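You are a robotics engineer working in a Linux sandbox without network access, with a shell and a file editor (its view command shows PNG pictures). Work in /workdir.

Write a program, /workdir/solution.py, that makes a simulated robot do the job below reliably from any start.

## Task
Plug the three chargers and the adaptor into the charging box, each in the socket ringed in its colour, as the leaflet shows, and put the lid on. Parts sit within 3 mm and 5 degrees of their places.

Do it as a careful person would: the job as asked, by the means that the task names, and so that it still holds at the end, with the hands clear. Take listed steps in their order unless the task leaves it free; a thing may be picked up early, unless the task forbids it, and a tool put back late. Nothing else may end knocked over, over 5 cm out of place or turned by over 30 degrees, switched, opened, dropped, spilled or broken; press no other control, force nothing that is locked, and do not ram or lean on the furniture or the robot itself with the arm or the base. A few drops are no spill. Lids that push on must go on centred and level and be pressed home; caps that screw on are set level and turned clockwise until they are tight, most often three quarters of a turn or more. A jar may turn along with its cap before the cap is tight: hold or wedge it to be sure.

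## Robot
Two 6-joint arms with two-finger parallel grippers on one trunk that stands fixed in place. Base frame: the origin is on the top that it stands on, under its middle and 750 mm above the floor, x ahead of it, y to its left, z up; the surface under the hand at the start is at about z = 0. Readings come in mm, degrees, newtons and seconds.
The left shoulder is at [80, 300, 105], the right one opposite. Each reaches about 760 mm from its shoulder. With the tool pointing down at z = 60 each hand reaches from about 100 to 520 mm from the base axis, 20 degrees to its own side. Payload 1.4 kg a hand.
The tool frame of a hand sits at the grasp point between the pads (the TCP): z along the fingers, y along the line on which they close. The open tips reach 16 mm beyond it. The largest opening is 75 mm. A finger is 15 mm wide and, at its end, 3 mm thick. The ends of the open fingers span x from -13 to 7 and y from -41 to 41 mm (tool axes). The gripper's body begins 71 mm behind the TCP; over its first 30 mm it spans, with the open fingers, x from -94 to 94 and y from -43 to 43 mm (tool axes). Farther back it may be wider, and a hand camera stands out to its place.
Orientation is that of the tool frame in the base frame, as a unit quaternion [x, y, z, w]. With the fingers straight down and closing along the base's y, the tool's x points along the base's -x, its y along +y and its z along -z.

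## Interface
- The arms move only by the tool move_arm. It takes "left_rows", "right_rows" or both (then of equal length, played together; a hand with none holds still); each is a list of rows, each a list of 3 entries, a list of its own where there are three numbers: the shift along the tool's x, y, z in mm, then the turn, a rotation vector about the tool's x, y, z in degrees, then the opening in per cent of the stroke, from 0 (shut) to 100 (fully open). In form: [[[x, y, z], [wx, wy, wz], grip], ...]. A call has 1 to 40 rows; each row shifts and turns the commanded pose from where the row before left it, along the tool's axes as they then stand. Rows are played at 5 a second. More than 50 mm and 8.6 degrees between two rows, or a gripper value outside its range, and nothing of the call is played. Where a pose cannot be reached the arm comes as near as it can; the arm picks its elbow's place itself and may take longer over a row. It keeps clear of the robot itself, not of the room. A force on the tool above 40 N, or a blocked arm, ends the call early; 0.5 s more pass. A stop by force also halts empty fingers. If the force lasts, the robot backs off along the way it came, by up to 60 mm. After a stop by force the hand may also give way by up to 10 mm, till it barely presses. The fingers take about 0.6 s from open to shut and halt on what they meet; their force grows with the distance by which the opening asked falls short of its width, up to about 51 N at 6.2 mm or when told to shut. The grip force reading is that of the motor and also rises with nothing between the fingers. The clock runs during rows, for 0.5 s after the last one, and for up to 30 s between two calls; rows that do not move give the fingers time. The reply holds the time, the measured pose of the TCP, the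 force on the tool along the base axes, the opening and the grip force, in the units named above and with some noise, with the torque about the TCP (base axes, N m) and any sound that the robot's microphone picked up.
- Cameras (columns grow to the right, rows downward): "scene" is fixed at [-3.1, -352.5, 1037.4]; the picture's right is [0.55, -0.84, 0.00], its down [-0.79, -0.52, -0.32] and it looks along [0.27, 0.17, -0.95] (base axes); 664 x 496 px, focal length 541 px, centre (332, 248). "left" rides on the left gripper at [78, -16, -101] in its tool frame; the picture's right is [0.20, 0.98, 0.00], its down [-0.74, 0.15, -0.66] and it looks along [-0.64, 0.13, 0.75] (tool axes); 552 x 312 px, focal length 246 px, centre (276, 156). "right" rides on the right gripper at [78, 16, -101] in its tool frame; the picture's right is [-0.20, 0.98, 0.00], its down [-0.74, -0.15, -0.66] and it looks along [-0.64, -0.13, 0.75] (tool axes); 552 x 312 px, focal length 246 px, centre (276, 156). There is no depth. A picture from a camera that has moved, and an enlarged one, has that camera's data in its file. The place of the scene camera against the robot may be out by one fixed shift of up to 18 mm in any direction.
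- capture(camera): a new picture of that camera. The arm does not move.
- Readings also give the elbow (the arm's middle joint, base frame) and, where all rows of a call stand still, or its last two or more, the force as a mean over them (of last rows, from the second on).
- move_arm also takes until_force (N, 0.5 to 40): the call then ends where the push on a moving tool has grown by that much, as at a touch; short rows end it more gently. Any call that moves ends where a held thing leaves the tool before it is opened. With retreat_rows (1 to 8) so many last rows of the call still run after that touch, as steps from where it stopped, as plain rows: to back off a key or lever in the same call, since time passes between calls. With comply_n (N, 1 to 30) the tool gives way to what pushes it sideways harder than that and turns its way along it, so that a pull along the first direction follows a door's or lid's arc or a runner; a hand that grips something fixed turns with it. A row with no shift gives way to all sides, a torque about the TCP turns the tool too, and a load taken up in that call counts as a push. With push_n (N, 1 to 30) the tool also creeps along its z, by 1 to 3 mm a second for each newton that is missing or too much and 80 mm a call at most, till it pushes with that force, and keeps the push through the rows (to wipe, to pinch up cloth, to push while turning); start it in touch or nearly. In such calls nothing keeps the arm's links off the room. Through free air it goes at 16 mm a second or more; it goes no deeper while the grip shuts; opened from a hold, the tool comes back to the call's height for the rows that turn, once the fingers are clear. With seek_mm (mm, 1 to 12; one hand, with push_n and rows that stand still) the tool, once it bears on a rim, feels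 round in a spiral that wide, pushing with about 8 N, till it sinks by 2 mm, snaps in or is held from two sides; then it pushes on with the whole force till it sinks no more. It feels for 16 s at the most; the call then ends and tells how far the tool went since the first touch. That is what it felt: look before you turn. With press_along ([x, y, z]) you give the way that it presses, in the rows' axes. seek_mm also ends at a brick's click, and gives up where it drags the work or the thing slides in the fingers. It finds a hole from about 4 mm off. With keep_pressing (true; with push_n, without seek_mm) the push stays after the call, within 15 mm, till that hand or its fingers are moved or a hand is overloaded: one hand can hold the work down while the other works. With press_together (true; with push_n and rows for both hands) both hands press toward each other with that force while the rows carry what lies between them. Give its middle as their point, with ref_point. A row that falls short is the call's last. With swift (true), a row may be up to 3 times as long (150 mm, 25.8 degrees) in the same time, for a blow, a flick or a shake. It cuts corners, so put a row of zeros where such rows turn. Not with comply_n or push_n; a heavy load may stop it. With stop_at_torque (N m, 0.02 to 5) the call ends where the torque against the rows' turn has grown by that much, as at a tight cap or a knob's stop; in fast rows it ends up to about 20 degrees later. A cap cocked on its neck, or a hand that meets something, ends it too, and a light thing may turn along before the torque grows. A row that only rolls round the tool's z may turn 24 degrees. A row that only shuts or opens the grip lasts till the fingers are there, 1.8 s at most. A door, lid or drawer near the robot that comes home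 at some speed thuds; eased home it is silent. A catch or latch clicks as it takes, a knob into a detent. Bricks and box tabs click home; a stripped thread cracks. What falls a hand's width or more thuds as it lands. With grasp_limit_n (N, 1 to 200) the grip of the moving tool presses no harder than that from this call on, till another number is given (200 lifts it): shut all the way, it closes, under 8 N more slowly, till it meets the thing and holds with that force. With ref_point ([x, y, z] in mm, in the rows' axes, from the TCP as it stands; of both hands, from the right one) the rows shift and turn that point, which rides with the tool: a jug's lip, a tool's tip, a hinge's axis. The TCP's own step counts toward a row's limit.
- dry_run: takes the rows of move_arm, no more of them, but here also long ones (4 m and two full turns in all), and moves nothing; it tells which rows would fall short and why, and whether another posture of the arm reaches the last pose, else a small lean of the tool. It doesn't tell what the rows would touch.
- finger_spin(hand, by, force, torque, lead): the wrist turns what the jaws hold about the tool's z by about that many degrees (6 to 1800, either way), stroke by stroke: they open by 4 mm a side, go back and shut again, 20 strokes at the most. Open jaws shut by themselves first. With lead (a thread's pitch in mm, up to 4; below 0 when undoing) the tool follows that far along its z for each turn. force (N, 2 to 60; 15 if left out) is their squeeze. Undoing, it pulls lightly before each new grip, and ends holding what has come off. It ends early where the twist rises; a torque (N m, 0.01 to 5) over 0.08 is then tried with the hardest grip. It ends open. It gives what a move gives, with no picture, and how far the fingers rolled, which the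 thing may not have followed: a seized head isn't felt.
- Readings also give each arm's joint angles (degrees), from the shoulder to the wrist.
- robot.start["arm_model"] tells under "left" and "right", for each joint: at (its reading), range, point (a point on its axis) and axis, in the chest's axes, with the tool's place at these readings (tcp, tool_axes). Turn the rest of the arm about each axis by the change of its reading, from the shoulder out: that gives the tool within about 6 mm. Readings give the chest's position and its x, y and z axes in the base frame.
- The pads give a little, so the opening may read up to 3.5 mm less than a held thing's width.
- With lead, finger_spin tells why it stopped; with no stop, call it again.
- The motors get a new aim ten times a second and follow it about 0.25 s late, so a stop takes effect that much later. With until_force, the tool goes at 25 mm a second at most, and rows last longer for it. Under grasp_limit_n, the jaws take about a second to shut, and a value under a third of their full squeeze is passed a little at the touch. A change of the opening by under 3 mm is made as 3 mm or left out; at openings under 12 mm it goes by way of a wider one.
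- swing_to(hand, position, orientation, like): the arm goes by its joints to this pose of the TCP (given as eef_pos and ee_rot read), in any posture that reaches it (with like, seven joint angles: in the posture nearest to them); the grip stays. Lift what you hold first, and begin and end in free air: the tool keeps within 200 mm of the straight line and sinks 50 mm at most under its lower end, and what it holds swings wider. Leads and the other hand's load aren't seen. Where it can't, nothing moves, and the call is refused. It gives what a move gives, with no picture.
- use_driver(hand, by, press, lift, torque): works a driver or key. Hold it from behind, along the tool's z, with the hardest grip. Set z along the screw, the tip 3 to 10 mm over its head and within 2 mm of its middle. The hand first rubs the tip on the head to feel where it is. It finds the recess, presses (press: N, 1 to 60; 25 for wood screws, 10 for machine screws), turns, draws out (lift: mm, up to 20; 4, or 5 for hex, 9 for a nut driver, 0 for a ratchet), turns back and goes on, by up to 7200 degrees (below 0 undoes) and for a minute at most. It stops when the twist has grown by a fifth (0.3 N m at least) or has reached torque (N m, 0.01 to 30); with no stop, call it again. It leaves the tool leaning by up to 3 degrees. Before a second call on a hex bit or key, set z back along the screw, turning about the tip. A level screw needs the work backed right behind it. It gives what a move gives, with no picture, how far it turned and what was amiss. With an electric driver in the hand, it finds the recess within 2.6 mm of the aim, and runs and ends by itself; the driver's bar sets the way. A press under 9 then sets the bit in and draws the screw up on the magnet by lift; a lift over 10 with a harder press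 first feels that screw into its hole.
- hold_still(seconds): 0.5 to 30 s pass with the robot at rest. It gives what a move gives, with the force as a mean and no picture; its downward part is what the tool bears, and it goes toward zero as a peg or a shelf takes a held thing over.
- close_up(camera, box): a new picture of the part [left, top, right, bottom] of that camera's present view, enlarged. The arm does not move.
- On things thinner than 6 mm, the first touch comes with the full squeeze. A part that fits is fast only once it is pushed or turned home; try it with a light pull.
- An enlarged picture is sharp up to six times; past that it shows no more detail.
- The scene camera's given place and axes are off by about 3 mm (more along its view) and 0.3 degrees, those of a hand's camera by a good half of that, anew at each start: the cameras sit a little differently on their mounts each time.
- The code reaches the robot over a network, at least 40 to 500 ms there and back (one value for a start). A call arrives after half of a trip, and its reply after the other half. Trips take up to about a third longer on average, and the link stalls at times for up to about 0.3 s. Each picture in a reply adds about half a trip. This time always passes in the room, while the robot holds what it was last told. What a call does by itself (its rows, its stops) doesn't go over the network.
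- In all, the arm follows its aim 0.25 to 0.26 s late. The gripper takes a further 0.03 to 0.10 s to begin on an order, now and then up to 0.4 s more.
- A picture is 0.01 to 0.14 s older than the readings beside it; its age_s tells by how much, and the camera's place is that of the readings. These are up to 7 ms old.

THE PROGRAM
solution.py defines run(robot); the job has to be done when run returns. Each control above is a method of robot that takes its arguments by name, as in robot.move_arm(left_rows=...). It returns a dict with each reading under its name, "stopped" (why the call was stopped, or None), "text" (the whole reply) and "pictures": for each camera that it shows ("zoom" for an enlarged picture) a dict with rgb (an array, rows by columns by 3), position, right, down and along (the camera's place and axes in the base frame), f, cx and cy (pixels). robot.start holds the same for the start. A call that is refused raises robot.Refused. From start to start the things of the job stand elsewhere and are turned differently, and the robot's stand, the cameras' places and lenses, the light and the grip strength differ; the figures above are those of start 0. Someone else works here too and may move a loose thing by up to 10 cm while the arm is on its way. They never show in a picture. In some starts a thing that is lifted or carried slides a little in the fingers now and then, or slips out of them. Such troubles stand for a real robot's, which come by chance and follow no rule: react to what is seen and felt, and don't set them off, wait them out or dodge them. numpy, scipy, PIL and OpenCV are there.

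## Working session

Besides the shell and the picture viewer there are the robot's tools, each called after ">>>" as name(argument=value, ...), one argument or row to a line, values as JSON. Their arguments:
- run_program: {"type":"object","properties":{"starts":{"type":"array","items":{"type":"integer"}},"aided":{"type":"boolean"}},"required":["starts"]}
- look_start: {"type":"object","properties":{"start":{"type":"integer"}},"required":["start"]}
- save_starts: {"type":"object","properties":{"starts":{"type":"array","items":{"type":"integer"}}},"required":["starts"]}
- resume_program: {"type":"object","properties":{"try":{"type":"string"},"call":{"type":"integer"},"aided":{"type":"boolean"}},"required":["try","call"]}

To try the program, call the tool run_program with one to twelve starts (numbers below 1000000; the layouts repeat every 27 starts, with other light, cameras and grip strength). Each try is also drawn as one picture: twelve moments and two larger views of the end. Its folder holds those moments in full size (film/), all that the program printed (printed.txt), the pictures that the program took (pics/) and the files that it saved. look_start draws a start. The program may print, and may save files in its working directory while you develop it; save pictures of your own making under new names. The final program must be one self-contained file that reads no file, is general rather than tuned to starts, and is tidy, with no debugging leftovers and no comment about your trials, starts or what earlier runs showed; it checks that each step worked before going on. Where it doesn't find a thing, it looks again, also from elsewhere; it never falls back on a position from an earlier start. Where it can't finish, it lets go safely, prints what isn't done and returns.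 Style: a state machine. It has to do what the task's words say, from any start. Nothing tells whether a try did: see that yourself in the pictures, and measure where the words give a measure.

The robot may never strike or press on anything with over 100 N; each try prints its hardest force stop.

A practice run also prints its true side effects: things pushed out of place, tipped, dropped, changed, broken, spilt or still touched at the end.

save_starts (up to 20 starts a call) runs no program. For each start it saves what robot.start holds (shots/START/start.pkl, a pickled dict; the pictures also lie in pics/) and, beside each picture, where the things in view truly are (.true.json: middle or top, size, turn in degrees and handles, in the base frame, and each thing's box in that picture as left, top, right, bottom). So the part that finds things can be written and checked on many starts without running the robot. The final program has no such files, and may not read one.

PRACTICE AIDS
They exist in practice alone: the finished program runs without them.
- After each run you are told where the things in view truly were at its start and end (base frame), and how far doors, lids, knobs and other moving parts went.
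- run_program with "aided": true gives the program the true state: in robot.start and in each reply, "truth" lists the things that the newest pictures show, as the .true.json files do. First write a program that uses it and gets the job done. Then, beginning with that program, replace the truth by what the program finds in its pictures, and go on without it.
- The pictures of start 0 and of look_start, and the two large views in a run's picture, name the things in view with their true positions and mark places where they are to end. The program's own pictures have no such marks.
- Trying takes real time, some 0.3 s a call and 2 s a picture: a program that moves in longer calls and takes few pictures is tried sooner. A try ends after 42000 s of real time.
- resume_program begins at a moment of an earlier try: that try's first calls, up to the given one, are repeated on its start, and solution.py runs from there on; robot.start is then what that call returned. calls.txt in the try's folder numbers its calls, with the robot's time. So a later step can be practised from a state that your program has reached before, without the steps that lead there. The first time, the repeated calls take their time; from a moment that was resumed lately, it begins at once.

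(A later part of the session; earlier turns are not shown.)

```bash
cd /workdir; sed -n 1,340p src/70_job.py
```

```text
# ---------------------------------------------------------------- the job

class Job:
    """The state machine: each state is a method that returns the next state."""

    PATIENCE = 20  # setbacks with one part before the job is given up

    def __init__(self, robot):
        self.link = Link(robot)
        self.arms = {side: Arm(self.link, side) for side in BASES}
        self.world = World(self.arms)
        self.eyes = Eyes(self.link, self.world)
        self.waiting = self.world.plugs + [self.world.lid]
        self.arm = self.grasp = self.station = self.seat = self.plan = self.inspected_by = None
        self.unseen = self.lost_at = self.attempt = None
        self.setbacks = self.inspections = 0
        self.box_sighted = False
        self.last_resorts = [self.put_back, self.lay_down, self.report]

    @property
    def part(self):
        return self.waiting[0]

    # ------------------------------------------------------------ moves

    def move(self, arm, q):
        if joint_margin(q) < 0:
            raise Setback(f"the {arm.side} arm cannot reach its aim")
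        arm.go(route(self.world, arm, q))

    def park(self, arm):
        if np.abs(arm.joints() - arm.home).max() > 0.1:
            self.move(arm, arm.home)

    def travel(self, arm, q):
        """Move an arm through free air, with the other one out of its way."""
        for other in self.arms.values():
            if other is not arm:
                self.park(other)
        self.move(arm, q)

    def look_at(self, arm, targets, distances, near=None, clutter=CLUTTER, anew=False):
        """Bring the hand's camera over some points; anew, it keeps away from where it is."""
        q, costs = viewpoints(self.world, arm, targets, distances, clutter)
        if not len(q):
            raise Setback(f"the {arm.side} arm finds no place to look from")
        costs += 0.5 * np.linalg.norm(q - (arm.joints() if near is None else near), axis=1)
        costs += self.world.chance.normal(0, 0.08 * self.setbacks, len(q))  # another try gets another view
        eyes = (arm.tool(q) @ arm.mount() - arm.tool() @ arm.mount())[:, :3, 3]
        self.travel(arm, q[np.argmin(costs + 5 * anew * (np.linalg.norm(eyes, axis=1) < 90))])
        if self.world.table.ends_unseen(targets):
            self.world.table.note(self.eyes.view(arm.side), self.eyes.others(None))

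    def lift(self, arm, height):
        """Raise the tool straight up."""
        arm.go(in_rows(raised(self.world, arm, arm.joints(), arm.tool()[2, 3] + height)))

    def hand_for(self, where, above=0.0):
        """The tool's pose that puts what it holds some height above a pose."""
        return shift(z=above) @ where @ inverse(self.arm.in_hand)

    def hover(self, tool, height, least=30):
        """Bring the tool over a pose, as high as asked if its joints allow; returns how high."""
        height = self.arm.headroom(tool, height, least)
        self.travel(self.arm, self.arm.solve(shift(z=height) @ tool))
        return height

    def commit(self, tool):
        """Settle on the next pose of the tool, unless the robot would not go there."""
        if self.arm.allows([self.arm.solve(tool)]).all():
            self.attempt = tool
            return True
        self.world.shunned.append((self.arm, tool, np.inf))
        return False

    def let_go(self, spare, height):
        arm = self.arm
        arm.relax()
        arm.held.pose = arm.tool() @ arm.in_hand
        arm.set_opening(self.grasp.opening(spare))
        arm.held = self.attempt = None
        self.lift(arm, height)

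    # ------------------------------------------------------------ looking round

    def missing(self):
        world = self.world
        needed = [world.box, world.lid] + [world.holder] * bool(world.plugs) + world.plugs[::-1]
        return [thing for thing in needed if thing.pose is None][:1 if world.box.pose is None else None]

    def lose(self, thing, what):
        self.lost_at, self.attempt, self.box_sighted = thing.centre(), None, False
        thing.last_pose = thing.pose if thing.merit > Eyes.SURE else thing.last_pose
        thing.pose, thing.hunches, thing.merit = None, [], 0.0
        raise Setback(f"the {thing.name} part {what}")

    def found(self, thing, fit, where):
        """Take over a thing's new pose, unless another plug fits better there; returns whether it was taken."""
        rivals = [other for other in self.world.things([thing]) if isinstance(other, Plug) and isinstance(thing, Plug)
                  and np.linalg.norm(other.centre() - carry(where, thing.middle)) < 26]
        if any(other.merit > fit.merit for other in rivals):
            return False
        for other in rivals:
            other.pose, other.merit = None, 0.0
        before = thing.last_pose if thing.pose is None else thing.pose
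        if isinstance(thing, Plug) and not thing.symmetric:
            if fit.pins()[0] > 20:
                thing.trust = 0.6
            elif before is not None:  # with its pins hidden, it stays the way round that it was
                where = min((where, where @ thing.end_for_end), key=lambda option: gap(option, before)[1])
        thing.pose, thing.merit = where, max(thing.merit, fit.merit)
        if thing.first_pose is None:
            thing.first_pose = where
        return True

    def look_round(self, camera):
        """Search one view for all that is missing; returns the view and the cells that it shows bare."""
        world, view = self.world, self.eyes.view(camera)

        def find(things):
            for thing in things:
                if thing in self.missing() and (fit := self.eyes.search(camera, view, thing, self.lost_at is not None)):
                    self.found(thing, fit, self.eyes.grounded(fit))

        find([world.box, world.lid, world.holder])
        bare = world.table.note(view, self.eyes.others(None))
        find(world.plugs[::-1])
        return view, bare

    def begin(self):
        self.eyes.register()
        self.look_round("scene")
        return self.survey

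    def survey(self):
        """Look for what is missing with the scene camera, past the arms in several places."""
        self.unseen = np.ones(GRID.shape[:2], bool)
        for yaws in ((50, -20), (-25, 40), (90, 85)):
            for arm, yaw in zip(self.arms.values(), yaws):
                self.move(arm, arm.upright(yaw))
            self.unseen &= ~self.look_round("scene")[1]
            if not self.missing():
                return self.choose
        return self.sweep if self.world.box.pose is None else self.scout

    def sweep(self):
        """Look for the box with the hands' cameras, from high over the table."""
        box, distances = self.world.box, (270, 320, 370)
        for y in range(-450, 451, 150):
            arm, targets = self.arms["left" if y >= 0 else "right"], np.array([(260, y, STRIP_TOP)])
            if len(viewpoints(self.world, arm, targets, distances, BOX_HEIGHT)[0]):
                self.look_at(arm, targets, distances, clutter=BOX_HEIGHT)
                if fit := self.eyes.search(arm.side, self.eyes.view(arm.side), box):
                    self.found(box, fit, self.eyes.grounded(fit))
                    return self.survey
        raise Setback("the box is not to be seen")

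    def scout(self):
        """Look with the hands' cameras where something was glimpsed, or no view has shown bare wood."""
        world = self.world
        near = world.box.centre() if self.lost_at is None else self.lost_at
        reach = np.min([np.linalg.norm(GRID - base, axis=-1) for base in BASES.values()], 0)
        worth = (reach < 640) * (GRID[..., 0] > 0) * np.exp(-(np.linalg.norm(GRID - near, axis=-1) / 320) ** 2)
        for block in world.solids():
            worth[block.distance(GRID + (0, 0, 8)) < 22] *= 0.0 if self.lost_at is None else 0.5
        visited = np.zeros(worth.shape, bool)
        for round_ in range(16):
            if not self.missing():
                return self.choose
            wanted = ndimage.binary_opening(self.unseen & world.table.within, iterations=2)
            promise = ndimage.gaussian_filter(wanted * worth, 40 / CELL)
            for merit, *place in [hunch for thing in self.missing() for hunch in thing.hunches] * (round_ % 3 < 2):
                promise[np.linalg.norm(GRID[..., :2] - place, axis=-1) < CELL] = 1 + merit
            spot = GRID.reshape(-1, 3)[np.where(visited, 0, promise).argmax()]
            around = np.linalg.norm(GRID - spot, axis=-1)
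            visited |= around < 50
            self.unseen &= around > 35
            self.scout_at(GRID[(around < 35) | ((around < 70) & wanted)][::23] + (0, 0, 38))
        if self.missing():
            for thing in self.missing():
                thing.not_at, thing.hunches = [], []
            raise Setback("not found: " + ", ".join(thing.name for thing in self.missing()))
        return self.choose

    def scout_at(self, targets):
        """Search one view of some points, with the nearer arm that can look there."""
        for arm in sorted(self.arms.values(), key=lambda arm: np.linalg.norm(targets.mean(0) - BASES[arm.side])):
            if len(viewpoints(self.world, arm, targets, (240, 300), 60)[0]):
                self.calibrate(arm)
                self.look_at(arm, targets, (240, 300), clutter=60)
                view, bare = self.look_round(arm.side)
                seen = in_sight(view, 20) & (np.linalg.norm(GRID - view.eye, axis=-1) < 380)
                for wall in self.world.box.solids()[:4]:
                    seen[seen] &= ~wall.hides(view.eye, GRID[seen] + (0, 0, 20), 0.0)
                self.unseen &= ~bare & ~ndimage.binary_erosion(seen, iterations=5)
                return

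    def calibrate(self, arm):
        """Learn the arm's errors from views of the box in very different postures."""
        box = self.world.box
        rings = carry(box.pose, [(0, y, STRIP_TOP) for y in SOCKETS.values()])
        tried = []
        while len(arm.sightings) < 6:
            q, costs = viewpoints(self.world, arm, rings, (190, 230, 280, 340))
            if len(tried) - len(arm.sightings) == 4 or not len(q):
                arm.forget()
                self.lose(box, f"is not made out by the {arm.side} hand's camera")
            novelty = np.min([np.linalg.norm((q - seen) * (1.5, 1.5, 1.5, 1, 1.5, 0.6), axis=1) for seen in tried], 0) if tried else 0
            tried.append(q[np.argmin(0.5 * costs - novelty + 0.1 * np.linalg.norm(q - arm.joints(), axis=1))])
            self.travel(arm, tried[-1])
            fit = self.eyes.fit(arm.side, self.eyes.view(arm.side), box, box.pose, 0.1, 0.1).scatter(4000).polish()
            if fit.merit > Eyes.LIKELY:
                arm.calibrate(box.pose @ inverse(fit.pose) @ fit.view.pose)

    def refine(self, thing, shifts, turns, near=None):
        """Bring a thing's pose up to date in the hand's camera; returns whether it was made out."""
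        fit = self.eyes.track(self.arm.side, thing, (shifts, shifts, 0.3), (0.3, 0.3, turns), near)
        if fit.made_out():
            thing.pose = fit.pose
        return fit.made_out()

    def measure_box(self, view):
        """Bring the box's pose up to date from a hand camera's view, which may show only a part of it."""
        box = self.world.box
        for shifts, turns, needed in ((1.5, 0.4, 0.5), (8, 2, 0.6)):
            fit = self.eyes.fit(self.arm.side, view, box, box.pose, (shifts, shifts, 0.1), (0.1, 0.1, turns))
            weight, strength = fit.scatter(int(600 * shifts)).polish().edges()
            if strength > needed or (weight < 15 and shifts < 2):
                box.pose = fit.pose
                return
        self.lose(box, "is not where it was")

    def follow(self, thing, shifts, turns, near=None):
        if not self.refine(thing, shifts, turns, near):
            self.lose(thing, "is not where it was")

    # ------------------------------------------------------------ taking a part

    def cheapest(self, choice, holding=False):
        """The cheapest choice among plans for the part, made with no more effort and daring than it takes."""
        best = (np.inf,)
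        for with_table, leeway, askew, called_for in Regrasps.EFFORTS:
            if best[0] + 1.5 * holding >= called_for and not (holding and askew):
                plan = Regrasps(self.world, self.part, with_table, leeway, askew)
                if (option := choice(plan))[0] <= best[0]:
                    best, self.plan = option, plan
        return best

    def choose(self):
        """Plan the way of the next part, and pick the arm that takes it."""
        if not self.waiting:
            return self.finish
        if self.missing():
            return self.survey
        if self.arm and self.arm.held:
            return self.bring
        if self.inspected_by and (seat := self.world.socket_under(self.part)) is not None:
            self.seat = inverse(self.world.box.pose) @ seat
            return self.press_top
        bias = (0, 1, 100)[min(self.inspections, 2)] if self.inspected_by else 0
        cost, self.arm, self.grasp = self.cheapest(lambda plan: plan.first_grasp(self.inspected_by, bias))
        if not np.isfinite(cost) and self.inspected_by:
            self.part.not_at += [self.part.centre()] * bool(self.part.merit < Eyes.SURE)
            self.lose(self.part, "cannot be taken where it lies")
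        if not np.isfinite(cost):
            self.arm = min(self.arms.values(), key=lambda arm: np.linalg.norm(self.part.centre() - BASES[arm.side]))
            self.grasp = None
        if self.inspected_by is not self.arm:
            return self.inspect
        if not self.commit(self.part.pose @ self.grasp.frame):
            return self.choose
        return self.sight_box if self.part is self.world.lid else self.take

    def inspect(self):
        """Look at the part from close by, from a second place if the first tells too little."""
        arm, part = self.arm, self.part
        self.calibrate(arm)
        arm.set_opening(STROKE)
        near = self.grasp and arm.solve(part.pose @ self.grasp.frame)
        for anew in (False, True):
            if (self.inspect_lid if part is self.world.lid else self.inspect_plug)(near, anew):
                self.inspections = self.inspections + 1 if self.inspected_by else 1
                self.inspected_by = arm
                self.count_setback(f"neither arm can take the {part.name} part", self.inspections > 2)
                return self.choose
        part.not_at.append(part.centre())
        self.lose(part, "is not where it was")

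    def inspect_lid(self, near, anew):
        lid = self.part
        self.look_at(self.arm, lid.solids()[1].corners()[1::2], (240, 290), near, anew=anew)
        if lid.pose[2, 3] > BOX_HEIGHT / 2:
            lid.pose = self.eyes.track(self.arm.side, lid, 6, 3).pose
        return self.refine(lid, 6, 2)

    def inspect_plug(self, near, anew):
        arm, plug, holder = self.arm, self.part, self.world.holder
        corners = plug.solids()[0].corners()
        tips = carry(plug.pose, [(s * PIN_SPACING / 2, 0, 3 - PIN_LENGTH) for s in (-1, 1)])
        self.look_at(arm, np.vstack([corners[np.argsort(corners[:, 2])[4:]], tips]), (160, 190, 230), near, 10, anew)
        if min(block.distance(plug.centre()) for block in holder.solids()) < 70:
            self.refine(holder, 5, 1.5, plug.centre())
        needed = Eyes.LIKELY if plug.merit > Eyes.SURE else max(Eyes.LIKELY, Eyes.SURE - 0.02 - 0.01 * self.setbacks)
        fit = self.eyes.identify(arm.side, plug, plug.centre(), odd_poses=True)
        if fit.merit < needed:
            fit = self.eyes.search(arm.side, self.eyes.view(arm.side), plug, odd_poses=True)
        return fit is not None and fit.merit >= needed and self.found(plug, fit, fit.pose)

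    def sight_box(self):
        """The lid will hide the box: measure it beforehand, from the posture that puts the lid on."""
        _, station = self.plan.next_station(self.arm, self.grasp)
        box = self.world.box
        if station.final and not self.world.over_box(self.part.centre()):
            tool = station.pose @ self.grasp.frame
            tool = shift(z=self.arm.headroom(tool, 25, 15)) @ tool
            self.travel(self.arm, raised(self.world, self.arm, self.arm.solve(tool), tool[2, 3] + 20)[-1])
            self.arm.settle(tool, 1.5, 2, 8)
            self.measure_box(self.eyes.view(self.arm.side, box.corners()))
            self.box_sighted = True
        return self.take

    def take(self):
        arm, part, grasp = self.arm, self.part, self.grasp
        self.inspected_by = None
        tool = part.pose @ grasp.frame
        room = self.world.room(arm, arm.solve(tool), grasp.opening(4.5), [part])[0][0]
        arm.set_opening(grasp.opening(np.clip(2 + room / 2, 3.5, 10)))
        clear = part.corners()[:, 2].max() - carry(tool, (0, 0, FINGER_TIP))[2]
        height = self.hover(tool, max(25, clear + 14))
        for _ in range(3):
            self.follow(part, 2, 2)
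            arm.settle(shift(z=min(height, clear + 7)) @ part.pose @ grasp.frame, 1.0, 4, 6)
            goal = shift(z=1.5) @ part.pose @ grasp.frame
            if arm.sink(goal):
                break
            arm.line(shift(z=height) @ goal, 8)
        else:
            raise Setback(f"the fingers met something at the {part.name} part")
        self.refine(part, 1, 1)
        arm.settle(part.pose @ grasp.frame, 1.2, 2)
```

```bash
cd /workdir; sed -n 341,670p src/70_job.py
```

```text
        arm.gripped = arm.in_hand = inverse(grasp.squared(inverse(part.pose) @ arm.tool()))
        arm.set_opening(0)
        if not -5 < arm.width() - grasp.width < 2.5 + grasp.slack:
            raise Setback(f"the fingers did not close on the {part.name} part")
        arm.held, part.merit = part, 1.0
        self.lift(arm, 35)
        self.check_hold()
        return self.bring

    def check_hold(self, view=None):
        """Make sure that the arm still holds its part, and measure how; returns whether it has slid."""
        arm = self.arm
        part, before = arm.held, arm.in_hand
        if arm.width() < self.grasp.width - 7:
            arm.held, part.pose = None, arm.tool() @ before
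            self.lose(part, "has slipped out")
        if self.grasp.slack:
            return False
        if view is None:
            corners = part.corners(arm.tool() @ before)
            view = self.eyes.view(arm.side, np.vstack([corners + 10, corners - 10]))
        fit = self.eyes.held(arm, view, 1.0, 0.6)
        for shifts, turns, good_enough in ((5, 8, Eyes.SURE), (13, 12, Eyes.PLAUSIBLE)):
            if fit.merit < good_enough or np.abs(fit.scores).max() > 2.5:
                wider = self.eyes.held(arm, view, shifts, turns)
                if wider.merit > fit.merit + 0.06 and wider.made_out():
                    fit, arm.gripped = wider, inverse(arm.tool()) @ wider.pose
        if fit.made_out():
            arm.in_hand = inverse(arm.tool()) @ fit.pose
            if isinstance(part, Plug) and not part.symmetric:
                self.weigh_ends(self.eyes.sign_of_pins(fit))
        distance, angle = gap(before, arm.in_hand)
        return distance > 4 or angle > 5

    def weigh_ends(self, sign):
        """Add to or take from the trust in which way round the held plug is."""
        arm = self.arm
        arm.held.trust = min(arm.held.trust + sign, 0.8)
        if arm.held.trust < -0.1:
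            arm.held.trust = -arm.held.trust
            arm.gripped, arm.in_hand = arm.gripped @ arm.held.end_for_end, arm.in_hand @ arm.held.end_for_end

    # ------------------------------------------------------------ putting it down

    def bring(self):
        """Choose where the held part goes next."""
        grasp = Grasp(inverse(self.arm.in_hand), self.grasp.width, slack=self.grasp.slack)
        may_end = self.part is not self.world.lid or self.box_sighted
        cost, self.station = self.cheapest(lambda plan: plan.next_station(self.arm, grasp, may_end), holding=True)
        if not np.isfinite(cost):
            self.count_setback(f"there is no place to take the {self.part.name} part to")
            self.station = Station("holder" if self.world.in_holder(self.part) else "table", self.part.pose)
        if not self.commit(self.hand_for(self.station.pose)):
            return self.bring
        self.seat = inverse(self.world.box.pose) @ self.station.pose
        return {"socket": self.insert, "rim": self.cover}.get(self.station.kind, self.set_down)

    def set_down(self):
        """Stand the held plug in the holder's slot, or lay the held part on the table."""
        arm, part, holder, where = self.arm, self.part, self.world.holder, self.station.pose
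        in_holder = self.station.kind == "holder"
        if in_holder:
            place = inverse(holder.pose) @ where
            spot = carry(where, list(itertools.product((-25, 25), (-12, 12), (1,))))
            self.look_at(arm, spot, (180, 210, 250), arm.solve(self.hand_for(where)))
            self.follow(holder, 6, 1.5)
            where = holder.pose @ place
        self.hover(self.hand_for(where), PIN_LENGTH + 14)
        if self.check_hold():
            return self.bring
        if in_holder:
            self.refine(holder, 1, 0.3, where[:3, 3])
            where = self.feel_for_slot(holder.pose @ place)
        else:
            arm.settle(self.hand_for(where, 20 + self.grasp.slack), 1.5, 2)
        arm.line(self.hand_for(where, -5), 2.5, until_force=8)
        if self.height_over(where) > (9 if in_holder else 13 + self.grasp.slack):
            raise Setback(f"the {part.name} part met something on its way down")
        self.let_go(4.5, 45)
        part.pose = where
        self.count_setback(f"the {part.name} part gets no nearer to its place", 0.5)
        return self.choose

    def height_over(self, where):
        return (self.arm.tool() @ self.arm.in_hand - where)[2, 3]

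    def feel_for_slot(self, where):
        """Dip the pins lightly, a little to either side if they meet a rail; returns the pose that they enter."""
        for aside in (0, 3.5, -3.5, 7, -7):
            tried = where @ shift(y=aside)
            self.arm.settle(self.hand_for(tried, PIN_LENGTH + 5), 0.8)
            for height in (PIN_LENGTH - 4, 7):  # the first step takes up the joints' friction
                if self.arm.line(self.hand_for(tried, height), 2.5, until_force=6):
                    break
            if self.height_over(tried) < PIN_LENGTH - 6:
                return tried
            self.arm.relax()
            self.lift(self.arm, 12)
            if self.check_hold():
                break
        raise Setback(f"the {self.part.name} plug does not find the holder's slot")

    def aim(self, seat):
        """Measure the held plug and the box in one picture; returns the plug's height over its seat."""
        arm, box = self.arm, self.world.box
        body = arm.held.solids(arm.tool() @ arm.in_hand)[0]
        around = np.vstack([body.corners(), carry(box.pose @ seat, Block((-75, -35, 0), (75, 35, 0)).corners())])
        view = self.eyes.view(arm.side, around)
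        self.check_hold(view)
        self.measure_box(view)
        return (inverse(box.pose @ seat) @ arm.tool() @ arm.in_hand)[2, 3]

    def insert(self):
        """Bring the pins into their holes by sight."""
        arm, box = self.arm, self.world.box
        seat, before = self.seat, arm.in_hand
        top = self.hover(self.hand_for(box.pose @ seat), PIN_LENGTH + 55)
        self.aim(seat)
        if gap(before, arm.in_hand)[1] > 5:
            return self.bring
        arm.settle(self.hand_for(box.pose @ seat, top - 3), 1.5, 2)
        arm.settle(self.hand_for(box.pose @ seat, min(top - 3, PIN_LENGTH + 22)), 1.0, 2, 8)
        heights = (12, 6, 2)
        for aside in ((0, 0), (0, 0), (0, 1.5), (0, -1.5), (1.5, 0), (-1.5, 0)):
            for height in heights:
                self.aim(seat)
                arm.settle(self.hand_for(box.pose @ seat @ shift(*aside), PIN_LENGTH + height), 0.8, 3, 5)
            self.link.sounds = ""
            arm.line(self.hand_for(box.pose @ seat @ shift(*aside)), 3, until_force=10)
            if self.aim(seat) < PIN_LENGTH - 3:
                return self.push_home
            self.lift(arm, 18)
            heights = (6, 2)
        if not self.part.symmetric:
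            self.weigh_ends(-0.5)
        raise Setback(f"the {self.part.name} plug does not find its holes")

    def bear_down(self, point, hardest):
        """Push straight down with a point of the tool, ever harder or till something snaps in; then ease off."""
        arm = self.arm
        rest, lead, force = arm.aimed, push_lead(arm.joints(), point), 0.0
        forces = np.linspace(0, 1.7 * hardest, 24)
        most = forces[np.cumprod(arm.allows(rest + forces[1:, None] * lead)).sum()]
        while "snap" not in self.link.sounds and arm.push() < hardest - 2 and force < most:
            force = min(force + min(8, 1.2 * (hardest - arm.push())), most)
            if arm.steer(rest + force * lead, 4):
                return
        arm.steer(rest, 6)

    def push_home(self):
        """Push the plug till it snaps in; one that wedges in the grip is left to be pressed from above."""
        try:
            self.bear_down(self.arm.in_hand[:3, 3], 32)
        finally:
            self.let_go(2.5, 45)
        return self.check_plug

    def check_plug(self):
        """See that the plug stands in its socket, all the way down."""
        plug, box = self.part, self.world.box
        plug.pose = box.pose @ self.seat
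        snapped = "snap" in self.link.sounds
        fit = self.eyes.track(self.arm.side, plug, (0.5, 0.5, 4 if snapped else 8), 1.0)
        proud = (fit.pose - plug.pose)[2, 3]
        if fit.edges()[1] < 0.5:
            self.lose(plug, "is not in its socket")
        if proud > (4.0 if snapped else 1.5):
            plug.pose = shift(z=proud) @ plug.pose
            return self.press_top
        self.world.plugged_in(plug, self.seat)
        return self.next_part

    def press_top(self):
        """Press a plug that stands proud of its socket home with the shut fingers."""
        plug, seat = self.part, self.world.box.pose @ self.seat
        self.count_setback(f"the {plug.name} plug does not go home")
        presses = top_presses(plug)
        costs = {arm: grasp_costs(self.world, arm, plug, [Station("top", seat)], presses)[0] + 3 * (arm is not self.arm)
                 for arm in self.arms.values()}
        arm = self.arm = min(costs, key=lambda arm: costs[arm].min())
        if not np.isfinite(costs[arm].min()):
            raise Setback(f"the top of the {plug.name} plug is out of reach")
        frame = presses[costs[arm].argmin()].frame
        self.calibrate(arm)
        self.hover(plug.pose @ frame, 40)
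        self.attempt = seat @ frame
        self.follow(plug, 2, 1)
        arm.set_opening(0)
        arm.settle(shift(z=10) @ plug.pose @ frame, 1.0, 3, 8)
        self.link.sounds = ""
        arm.line(shift(z=-8) @ plug.pose @ frame, 3, until_force=8)
        self.bear_down((0, 0, FINGER_TIP), 36)
        arm.relax()
        self.lift(arm, 45)
        arm.set_opening(STROKE)
        self.refine(self.world.box, 1.5, 0.4)
        return self.check_plug

    def rock(self, reach):
        """Slide the lid to and fro over the rim under a light push, so that its lip can drop in."""
        arm = self.arm
        lead = 8 * push_lead(arm.joints(), arm.in_hand[:3, 3])
        ways = [(0, 0), (0, 1), (0, -1), (0, 0), (1, 0), (-1, 0), (0, 0)]
        shifts = np.array([pose(None, self.station.pose[:3, :2] @ way * reach) for way in ways])
        corners = arm.solve(shifts @ arm.tool(arm.aimed)) + lead
        corners = [arm.aimed, *corners[arm.allows(corners)], arm.aimed]
        arm.play(np.vstack([np.linspace(a, b, 6)[1:] for a, b in zip(corners[:-1], corners[1:])]))

    def lid_miss(self, where):
        """How far a pose of the lid lies beside its seat, and how high its highest corner is over it."""
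        plate = self.world.lid.blocks[0].corners()
        misses = carry(where, plate) - carry(self.station.pose, plate)
        return np.linalg.norm(misses.mean(0)[:2]), misses[:, 2].mean(), misses[:, 2].max()

    def cover(self):
        """Lower the lid onto the box, work its lip inside the rim and press it home."""
        arm, where = self.arm, self.station.pose
        self.link.sounds = ""
        top = self.hover(self.hand_for(where), 45, 18)
        if self.check_hold():
            return self.bring
        for reach in (5, 7, 9):
            arm.settle(self.hand_for(where, min(top, 25)), 1.5, 2, 8)
            self.check_hold()
            arm.settle(self.hand_for(where, LID_LIP + 5), 0.6, 4, 5)
            arm.line(self.hand_for(where, 2), 3, until_force=10)
            arm.line(self.hand_for(where, 0), 3, until_force=10)
            self.rock(reach)
            aside, height, _ = self.lid_miss(arm.tool() @ arm.in_hand)
            if aside < 4 and height < 1.5:
                break
            if reach < 9:
                self.lift(arm, 20)
        self.bear_down(arm.in_hand[:3, 3], 20)
        self.let_go(8, 30)
        return self.check_lid

    def check_lid(self):
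        """See that the lid lies on the box, centred and level."""
        lid = self.part
        fit = self.eyes.track(self.arm.side, lid, (2, 2, 2.5), (1.5, 0.8, 0.8))
        self.box_sighted = False
        if not fit.made_out():
            self.lose(lid, "is not on the box")
        lid.pose = fit.pose
        aside, _, highest = self.lid_miss(lid.pose)
        if aside > 4.5 or highest > 3.8:
            raise Setback("the lid does not lie flat on the box")
        return self.next_part

    def next_part(self):
        self.waiting.pop(0)
        self.world.shunned, self.setbacks = [], 0
        return self.choose

    # ------------------------------------------------------------ setbacks and the end

    def count_setback(self, what, weight=1.0):
        """Count a try that is made again without a new beginning."""
        self.setbacks += weight
        if self.setbacks >= self.PATIENCE:
            raise Setback(what)

    def recover(self, setback):
        """The state that follows a setback."""
        self.inspected_by = None
        if isinstance(setback, Blocked):
            self.world.table.keep_off = min(self.world.table.keep_off + 15, 60)
        if self.setbacks < self.PATIENCE:
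            self.setbacks += 1
            return self.withdraw
        print(f"Giving up: {setback}.")
        return self.last_resorts.pop(0)

    def withdraw(self):
        """Get the hands clear of whatever they were at."""
        for arm in self.arms.values():
            arm.relax()
            if arm.held is None and arm.opening == 0:
                arm.set_opening(arm.width() + 9)
            self.lift(arm, max(0, 130 - arm.tool()[2, 3]))
            if arm.held is not None:
                self.check_hold()
        if self.attempt is not None:
            self.world.shunned.append((self.arm, self.attempt, 1.5))
        self.attempt = None
        return self.choose

    def put_back(self):
        """Return what is in the hand to where it was taken."""
        arm = self.arm
        self.withdraw()
        if arm and arm.held:
            self.travel(arm, arm.solve(self.hand_for(arm.held.pose, 35)))
        return self.lay_down

    def lay_down(self):
        """Lower what is in the hand onto whatever lies under it, and let go."""
        arm = self.arm
        if arm and arm.held:
            lowest = arm.held.corners(arm.tool() @ arm.in_hand)[:, 2].min()
            arm.line(shift(z=-lowest - 5) @ arm.tool(), 4, until_force=6)
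            self.let_go(4.5, 60)
        return self.finish

    def finish(self):
        for arm in self.arms.values():
            self.park(arm)
        return self.report

    def report(self):
        if self.waiting:
            print("Not done: " + ", ".join(f"the {part.name} part" for part in self.waiting) + ".")
        return None


def run(robot):
    job = Job(robot)
    state = job.begin
    while state:
        try:
            state = state()
        except Setback as setback:
            state = job.recover(setback)
```

```bash
cd /workdir; cat src/55_eyes.py; awk 'length>120 {print FILENAME": "FNR": "length}' src/*.py
```

```text
# ---------------------------------------------------------------- finding things

CELL = 4.0
GRID = np.stack(np.meshgrid(np.arange(-140, 760, CELL), np.arange(-1000, 900, CELL), [0.0], indexing="ij"), -1)[:, :, 0]


def in_sight(view, height):
    """Which cells of the table a view shows well, at a height over it."""
    points = GRID + (0, 0, height)
    return view.shows(points) & (unit(view.eye - points)[..., 2] > 0.36)


def from_above(view, image, height):
    """An image of a view laid over the table's cells, as though all in it were at one height."""
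    return view.sample(image, view.project(GRID + (0, 0, height)))


class TableMap:
    """Where bare wood has been seen, and where it ends at the leaflets and at the wall on the right."""

    LEAFLET_SLOPE = 0.42  # mm that a leaflet leans back for each mm of height
    AHEAD, BESIDE = 400.0, BASES["right"][1] - 120  # the arms stand in at least this much free space

    def __init__(self):
        self.bare, self.plain = np.zeros((2,) + GRID.shape[:2], bool)
        self.votes = np.zeros(GRID.shape[:2], int)  # views that show a cell bare, less those that show it plain
        self.keep_off = 12.0  # from the wall
        self.find_ends()

    def note(self, view, solids):
        """Add what a view shows; returns the cells that it shows bare."""
        seen = in_sight(view, 0)
        for block in solids:
            seen[seen] &= ~block.hides(view.eye, GRID[seen], -8.0)
        bare = ndimage.binary_opening(seen & (from_above(view, view.likeness("wood"), 0) > 0.5), iterations=2)
        islands, _ = ndimage.label(bare)
        bare &= np.bincount(islands.ravel())[islands] * CELL ** 2 > 6000
        plain = seen & (from_above(view, view.likeness("plain"), 0) > 0.5)
        self.bare |= bare
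        self.plain |= plain
        self.votes += bare.astype(int) - plain
        self.find_ends()
        return bare

    def find_ends(self):
        """Find the cells within the leaflets and the wall, and how far the wood in sight reaches."""
        x, y = GRID[..., 0], GRID[..., 1]
        wood = self.bare & (self.votes >= 0)
        wood = ndimage.binary_propagation(wood & (x < self.AHEAD), mask=wood)  # not that pictured on a leaflet
        coming = [ndimage.uniform_filter1d(cells.astype(float), 25, 0, origin=-12) for cells in (self.plain, wood)]
        upright = self.plain & ~wood & (coming[0] > 0.25) & (coming[1] < 0.08) & (x > self.AHEAD)
        feet = np.where(upright, x, x.max()).min(0)
        last_wood = np.where(wood, x, 0).max(0).clip(self.AHEAD + 40)
        feet, ends = (ndimage.minimum_filter1d(ndimage.grey_opening(ndimage.median_filter(line, 55), 45), 7)
                      for line in (feet, np.minimum(feet, last_wood)))
        self.ahead = CELL * (ndimage.distance_transform_edt(x < ends) - ndimage.distance_transform_edt(x > ends))
        rows = (x[:, 0] > 0) & (x[:, 0] < self.AHEAD)
        self.side = min(np.percentile(np.where(self.bare, y, 0)[rows].min(1), 20), self.BESIDE)
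        beyond = self.plain[rows][np.abs(y[rows] - self.side + 40) < 40]
        walled = beyond.sum() > 0.1 * beyond.size and self.side < self.BESIDE
        self.within = (x < feet - 6) & (y > (self.side + 6 if walled else -np.inf))

    def room(self, points):
        """Room for an arm: a leaflet or the wall may begin wherever the wood in sight ends."""
        cells = np.nan_to_num(points[..., :2] - points[..., 2:] * (self.LEAFLET_SLOPE, 0) - GRID[0, 0, :2]) / CELL
        ahead = ndimage.map_coordinates(self.ahead, np.moveaxis(cells, -1, 0), order=1, mode="nearest")
        return np.minimum(0.92 * ahead, points[..., 1] - self.side - self.keep_off)

    def ends_unseen(self, points):
        """Whether the wood in sight ends near some points, though nothing has been seen to stand there."""
        near = GRID[self.within & (np.linalg.norm(GRID - points.mean(0), axis=-1) < 280)]
        return bool((self.room(near) < -self.keep_off - 20).any())

    def is_bare(self, points):
        rows, columns = ((points[:, :2] - GRID[0, 0, :2]) / CELL).round().astype(int).T
        return self.bare[rows.clip(0, len(GRID) - 1), columns.clip(0, GRID.shape[1] - 1)].mean() > 0.9

    def bare_spots(self, radius):
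        bare = ndimage.distance_transform_edt(ndimage.binary_closing(self.bare, iterations=2)) * CELL > radius
        return GRID[::5, ::5][bare[::5, ::5], :2]


def stencils(thing, cells):
    """For each paint and height: weights that ask for it where a thing has it, and against it close by."""
    def stencil(wanted, unwanted):
        return wanted / wanted.sum() - unwanted / unwanted.sum()

    small, out = isinstance(thing, Plug), collections.defaultdict(float)
    for block in thing.solids(thing.resting("back", 0, 0, 0) if small else np.eye(4)):
        if block.paint:
            low, high = block.corners().min(0), block.corners().max(0)
            beyond = np.maximum(low[:2] - cells, cells - high[:2]).max(-1)
            out[block.paint, high[2] * (0.7 if small else 1)] += stencil(beyond <= 0, np.abs(beyond - (25 if small else 10)) < 6)
    for (*middle, height), inner, outer, paint in thing.marks:
        if paint:
            radius = np.linalg.norm(cells - middle, axis=-1)
            ring = stencil((radius > inner - 0.5) & (radius < outer + 0.5), radius < inner - 3)
            out["white", height] -= ring
            if paint in ("blue", "pink"):
                out[paint, height] += ring
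    return out


def likely_spots(view, thing, free, count):
    """Poses from above (x, y, yaw) at which the view's colours best match the thing's."""
    small = isinstance(thing, Plug)
    reach = int((thing.size.max() / 2 if small else 145) / CELL) + 9
    cells = np.moveaxis(np.mgrid[-reach:reach + 1, -reach:reach + 1], 0, -1) * CELL
    yaws = range(0, 180, 45) if small else range(0, 360 if thing.marks else 180, 5)
    dull, wooden = 1, np.maximum(view.likeness("wood"), view.likeness("brown"))
    if view.fingers and thing.name in ("black", "grey"):  # the lamp's gleam on the wood has their hue
        light, around = view.gleam()
        dull = np.clip((0.2 - light + around) / 0.5, 0, 1)
        wooden = np.maximum(wooden, np.clip(3 * (light - 0.05), 0, 0.6))
    layers = {(paint, height): np.where(in_sight(view, height), from_above(view, dull * view.likeness(paint), height), np.float32(0.05))
              for paint, height in stencils(thing, cells)}
    matches = np.array([sum(cv2.filter2D(layers[key], -1, stencil)
                            for key, stencil in stencils(thing, cells @ turn("z", yaw)[:2, :2]).items()) for yaw in yaws])
    best = np.where(free, matches.max(0), 0)
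    if small:
        rim = np.abs(np.linalg.norm(cells, axis=-1) - thing.size.max() / 2 - 27) < 7
        wooden = in_sight(view, 0) * from_above(view, wooden, 0)
        best *= np.minimum(0.3 + 1.5 * cv2.filter2D(wooden, -1, rim / rim.sum()), 1)
    peaks = np.argwhere((best == ndimage.maximum_filter(best, 11)) & (best > 0.12))
    peaks = sorted(map(tuple, peaks), key=lambda cell: -best[cell])[:count]
    return [(*GRID[cell][:2], yaws[matches[(slice(None),) + cell].argmax()]) for cell in peaks]


class Eyes:
    """The cameras: takes views, and finds the world's things in them."""

    SURE, LIKELY, PLAUSIBLE, FAINT = 0.55, 0.46, 0.38, 0.2  # merits of a fit

    def __init__(self, link, world):
        self.link, self.world = link, world
        pictures = link.robot.start["pictures"]
        self.lenses = {name: (p["f"], (p["cx"], p["cy"]), np.array(p["rgb"].shape[1::-1])) for name, p in pictures.items()}
        self.woods = {name: wood_tone(picture["rgb"]) for name, picture in pictures.items()}
        scene = pictures["scene"]
        axes = Rotation.from_matrix(np.c_[scene["right"], scene["down"], scene["along"]])
        self.scene_pose = pose(axes.as_matrix(), scene["position"])

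    def register(self):
        """Correct the scene camera's place by where it sees the arms' feet."""
        fit = Fit(self.view("scene"), make_feet(), np.eye(4), Doubt(shift(60), 10, 0.3)).scatter(3000).polish()
        if fit.merit > 0.05:
            self.scene_pose = inverse(fit.pose) @ self.scene_pose

    def camera_pose(self, camera):
        arm = self.world.arms.get(camera)
        return arm.tool() @ arm.mount() if arm else self.scene_pose

    def view(self, camera, around=None, sharpest=3.0):
        """A new view, enlarged round some points to `sharpest` pixels a mm at the most."""
        where, (f, centre, size), box = self.camera_pose(camera), self.lenses[camera], None
        if around is not None:
            local = carry(inverse(where), around)
            pixels = (f * local[:, :2] / np.maximum(local[:, 2:], 20) + centre).clip(0, size)
            part = max((np.ptp(pixels, axis=0) / size).max(), f / abs(local[:, 2].mean()) / sharpest, 0.18)
            if part < 0.85:
                corner = ((pixels.min(0) + pixels.max(0) - part * size) / 2).clip(0, size - part * size)
                box = np.r_[corner, corner + part * size].round().astype(int).tolist()
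        fingers, balls = [], []
        for arm in self.world.arms.values():
            centres, radii = arm.balls(arm.joints(), arm.width())
            balls += [(*BASES[arm.side][:2], z, 45) for z in (30, 90)]
            if arm.side == camera:
                fingers = [carry(arm.tool(), piece) for piece in finger_outlines(arm.width())]
            else:
                balls += np.c_[centres[0], radii + 6][radii > 4].tolist()
        return View(self.link.picture(camera, box), where, self.woods[camera], fingers, balls)

    def doubt(self, camera, frame, shifts, turns):
        """Doubt about a thing in a frame of its own, with that about the camera's pose."""
        doubt = Doubt(frame, shifts, turns)
        if camera not in self.world.arms:
            return doubt.also(frame, (3, 3, 7), 0.4)
        arm = self.world.arms[camera]
        looseness = (10.0, 6.0, 3.5, 2.5, 1.8, 1.4, 1.0)[min(len(arm.sightings), 6)]
        return doubt.also(arm.tool(), 1.3 * looseness, 0.35 * looseness)

    def others(self, thing):
        """The blocks that may hide a thing."""
        blocks = [block for other in self.world.things([thing]) for block in other.solids()
                  if other.merit > self.SURE or not isinstance(other, Plug)]
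        for arm in self.world.arms.values():
            if arm.held not in (None, thing):
                blocks += arm.held.solids(arm.tool() @ arm.in_hand)
        return blocks

    def grounded(self, fit):
        """A fit's pose, slid along the line of sight till the thing rests on what lies under it."""
        thing, where, eye = fit.thing, fit.pose, fit.view.eye
        if isinstance(thing, Plug):
            seen, lowest = carry(where, thing.middle), thing.solids(where)[0].corners()[:, 2].min()
            floors = [0.0, STRIP_TOP if self.world.over_box(seen) else RAIL_TOP if where[2, 2] > 0.9 else 0.0]
            rise = min((floor - lowest for floor in floors), key=abs)
        elif where[2, 3] > BOX_HEIGHT / 2:
            return where
        else:
            seen, rise = where[:3, 3] + (0, 0, 20), -where[2, 3]
            where = standing(*where[:2, 3], heading(where), where[2, 3])
        return pose(None, (seen - eye) * rise / (seen[2] - eye[2])) @ where

    def fit(self, camera, view, thing, start, shifts, turns):
        """An unrefined fit, doubtful about level axes through the thing's middle."""
        middle = carry(start, thing.middle)
        frame = standing(*middle[:2], heading(start), middle[2])
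        return Fit(view, thing, start, self.doubt(camera, frame, shifts, turns), self.others(thing))

    def plug_guesses(self, view, plug, point, faces):
        """Resting poses of a plug whose middle lies on the ray through a point."""
        ray, holder = point - view.eye, self.world.holder

        def on_ray(height):
            return view.eye + ray * (height - view.eye[2]) / ray[2]

        floors = [0.0] + [STRIP_TOP] * self.world.over_box(on_ray(50))
        guesses = []
        for face, floor in itertools.product(faces, floors):
            spot = on_ray(carry(plug.resting(face, 0, 0, 0, floor), plug.middle)[2])
            guesses += [plug.resting(face, *spot[:2], yaw, floor) for yaw in range(0, 360, 15)]
        if len(floors) > 1:
            guesses += [shift(z=proud) @ self.world.seats(plug)[0] for proud in (0, 5, 10, 15)]
        upright = on_ray(RAIL_TOP + plug.middle[2])
        if holder.pose is None:
            guesses += [plug.resting("bottom", *upright[:2], yaw, RAIL_TOP) for yaw in range(0, 360, 15)]
        elif (np.abs(place := carry(inverse(holder.pose), upright))[:2] < (150, 25)).all():
            guesses += [holder.pose @ plug.resting("bottom", place[0], 0, yaw, RAIL_TOP)
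                        for yaw in ((0,) if plug.symmetric else (0, 180))]
        return guesses

    @staticmethod
    def proof(fit):
        """What a plug's fit gains by a whole, sharp shape, or loses where it might be any plain block."""
        (weight, sharpness), (count, pins) = fit.edges(), fit.pins()
        share = weight / fit.sketch.whole
        if count <= 8:
            return min(0.0, share - 0.45) - (0.0 if fit.pose[2, 2] > 0.9 else 0.08)
        shape = max(0.0, min(sharpness, pins + 0.1, share) - 0.78)
        return min(0.0, share - 0.45) + 0.4 * min(0.0, pins - 0.6) + shape

    def identify(self, camera, plug, point, odd_poses=False):
        """The best fit of a plug near a point, whichever way it lies."""
        view = self.view(camera, Block(point - 48, point + 48).corners(), 2.4)
        rounds = [("back",) if plug.symmetric else ("back", "front")] + [("left", "right", "top")] * odd_poses
        best = None
        for faces in rounds:
            fits = [self.fit(camera, view, plug, guess, (5, 5, 0.3), (0.5, 0.5, 6)).scatter(150)
                    for guess in self.plug_guesses(view, plug, point, faces)]
            fits = sorted(fits, key=lambda fit: -fit.merit)[:8]
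            fits = [self.fit(camera, view, plug, fit.pose, (2, 2, 0.3), (0.5, 0.5, 3)).polish() for fit in fits]
            for fit in sorted(fits, key=lambda fit: -fit.merit)[:3]:
                leaning = self.fit(camera, view, plug, fit.pose, 3, (7, 7, 4)).scatter(900).polish()
                leaning.merit -= 0.05 if self.world.room_for(plug, leaning.pose) < 8 else 0.15
                fits.append(leaning)
            for fit in fits:
                fit.merit += self.proof(fit)
            best = max(fits + [best] * bool(best), key=lambda fit: fit.merit)
            if best.merit > self.SURE:
                break
        return best

    def locate(self, camera, thing, guess, shifts, turns):
        """The fit of a big thing near a guess; a row of rings is tried both ways round."""
        around = thing.corners(guess)
        view = self.view(camera, np.vstack([around + shifts * 3, around - shifts * 3]))
        guesses = [guess] + [guess @ standing(0, SOCKETS["blue"] + SOCKETS["grey"], 180)] * bool(thing.marks)
        fits = [self.fit(camera, view, thing, guess, (shifts, shifts, 0.1), (0.1, 0.1, turns)) for guess in guesses]
        return max((fit.scatter(3000).polish() for fit in fits), key=lambda fit: fit.merit)

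    def lid_on_rim(self, camera, view):
        """The fit of a lid that has fallen onto the box, or None."""
        lid = self.world.lid
        if lid.last_pose is None or lid.last_pose[2, 3] < BOX_HEIGHT / 2:
            return None
        fit = None
        guess = standing(*lid.last_pose[:2, 3], heading(lid.last_pose), BOX_HEIGHT)
        for shifts, turns in ((15, 8), (4, 4)):
            fit = self.fit(camera, view, lid, fit.pose if fit else guess, shifts, turns).scatter(9000).polish()
        return fit if fit.merit > self.LIKELY else None

    def search(self, camera, view, thing, odd_poses=False):
        """The best fit of a thing anywhere in a view, or None."""
        if thing is self.world.lid and (fit := self.lid_on_rim(camera, view)):
            return fit
        best = None
        free = self.world.table.within.copy()
        taken = [other.solids()[0] for other in self.world.things([thing])
                 if isinstance(other, Plug) and other.merit > self.SURE]
        for block in taken + FIXTURES[:-1]:
            free &= block.distance(GRID + (0, 0, 20)) > 5
        for place in thing.not_at:
            free &= np.linalg.norm(GRID[..., :2] - place[:2], axis=-1) > 35
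        for x, y, yaw in likely_spots(view, thing, free, 6 if isinstance(thing, Plug) else 3):
            if isinstance(thing, Plug):
                fit = self.identify(camera, thing, np.array([x, y, 0.7 * thing.size[1]]), odd_poses)
                fit.merit -= np.clip((self.world.astray(thing, (x, y)) - 300) / 400, 0, 0.2)
            else:
                fit = self.locate(camera, thing, standing(x, y, yaw), 9, 2.5)
            if fit.merit > (best.merit if best else self.PLAUSIBLE):
                best = fit
            elif fit.merit > self.FAINT:
                thing.hunches.append((fit.merit, *carry(fit.pose, thing.middle)[:2]))
            if fit.merit > self.SURE:
                break
        return best

    def track(self, camera, thing, shifts, turns, near=None):
        """The fit of a thing that should be where it was, in a view of it or of the part near a point."""
        around = thing.corners() if near is None else Block(near - 70, near + 70).corners()
        view = self.view(camera, np.vstack([around + 12, around - 12]))
        return self.fit(camera, view, thing, thing.pose, shifts, turns).scatter(900).polish()

    def held(self, arm, view, shifts, turns):
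        """The fit of what an arm holds; the fingers leave it free only in their own plane."""
        doubt = Doubt(arm.tool() @ shift(z=8), (shifts, 0.7, shifts), (0.8, turns, 0.8))
        fit = Fit(view, arm.held, arm.tool() @ arm.gripped, doubt, self.others(arm.held), True)
        return fit.scatter(int(max(900, 300 * shifts))).polish()

    @staticmethod
    def sign_of_pins(fit):
        """Above 0 where a held plug's pins are at the end that its fit has them, below 0 where they are not."""
        other = Fit(fit.view, fit.thing, fit.pose @ fit.thing.end_for_end, fit.doubt, fit.others, True)
        return sum(sign * (strength - 0.4) for sign, (count, strength) in ((1, fit.pins()), (-1, other.pins()))
                   if count > 12)


src/50_vision.py: 145: 126
src/55_eyes.py: 95: 129
src/55_eyes.py: 117: 136
src/55_eyes.py: 120: 122
src/55_eyes.py: 139: 123
src/60_planning.py: 103: 126
src/60_planning.py: 263: 122
src/60_planning.py: 311: 121
src/60_planning.py: 367: 122
src/70_job.py: 208: 134
```

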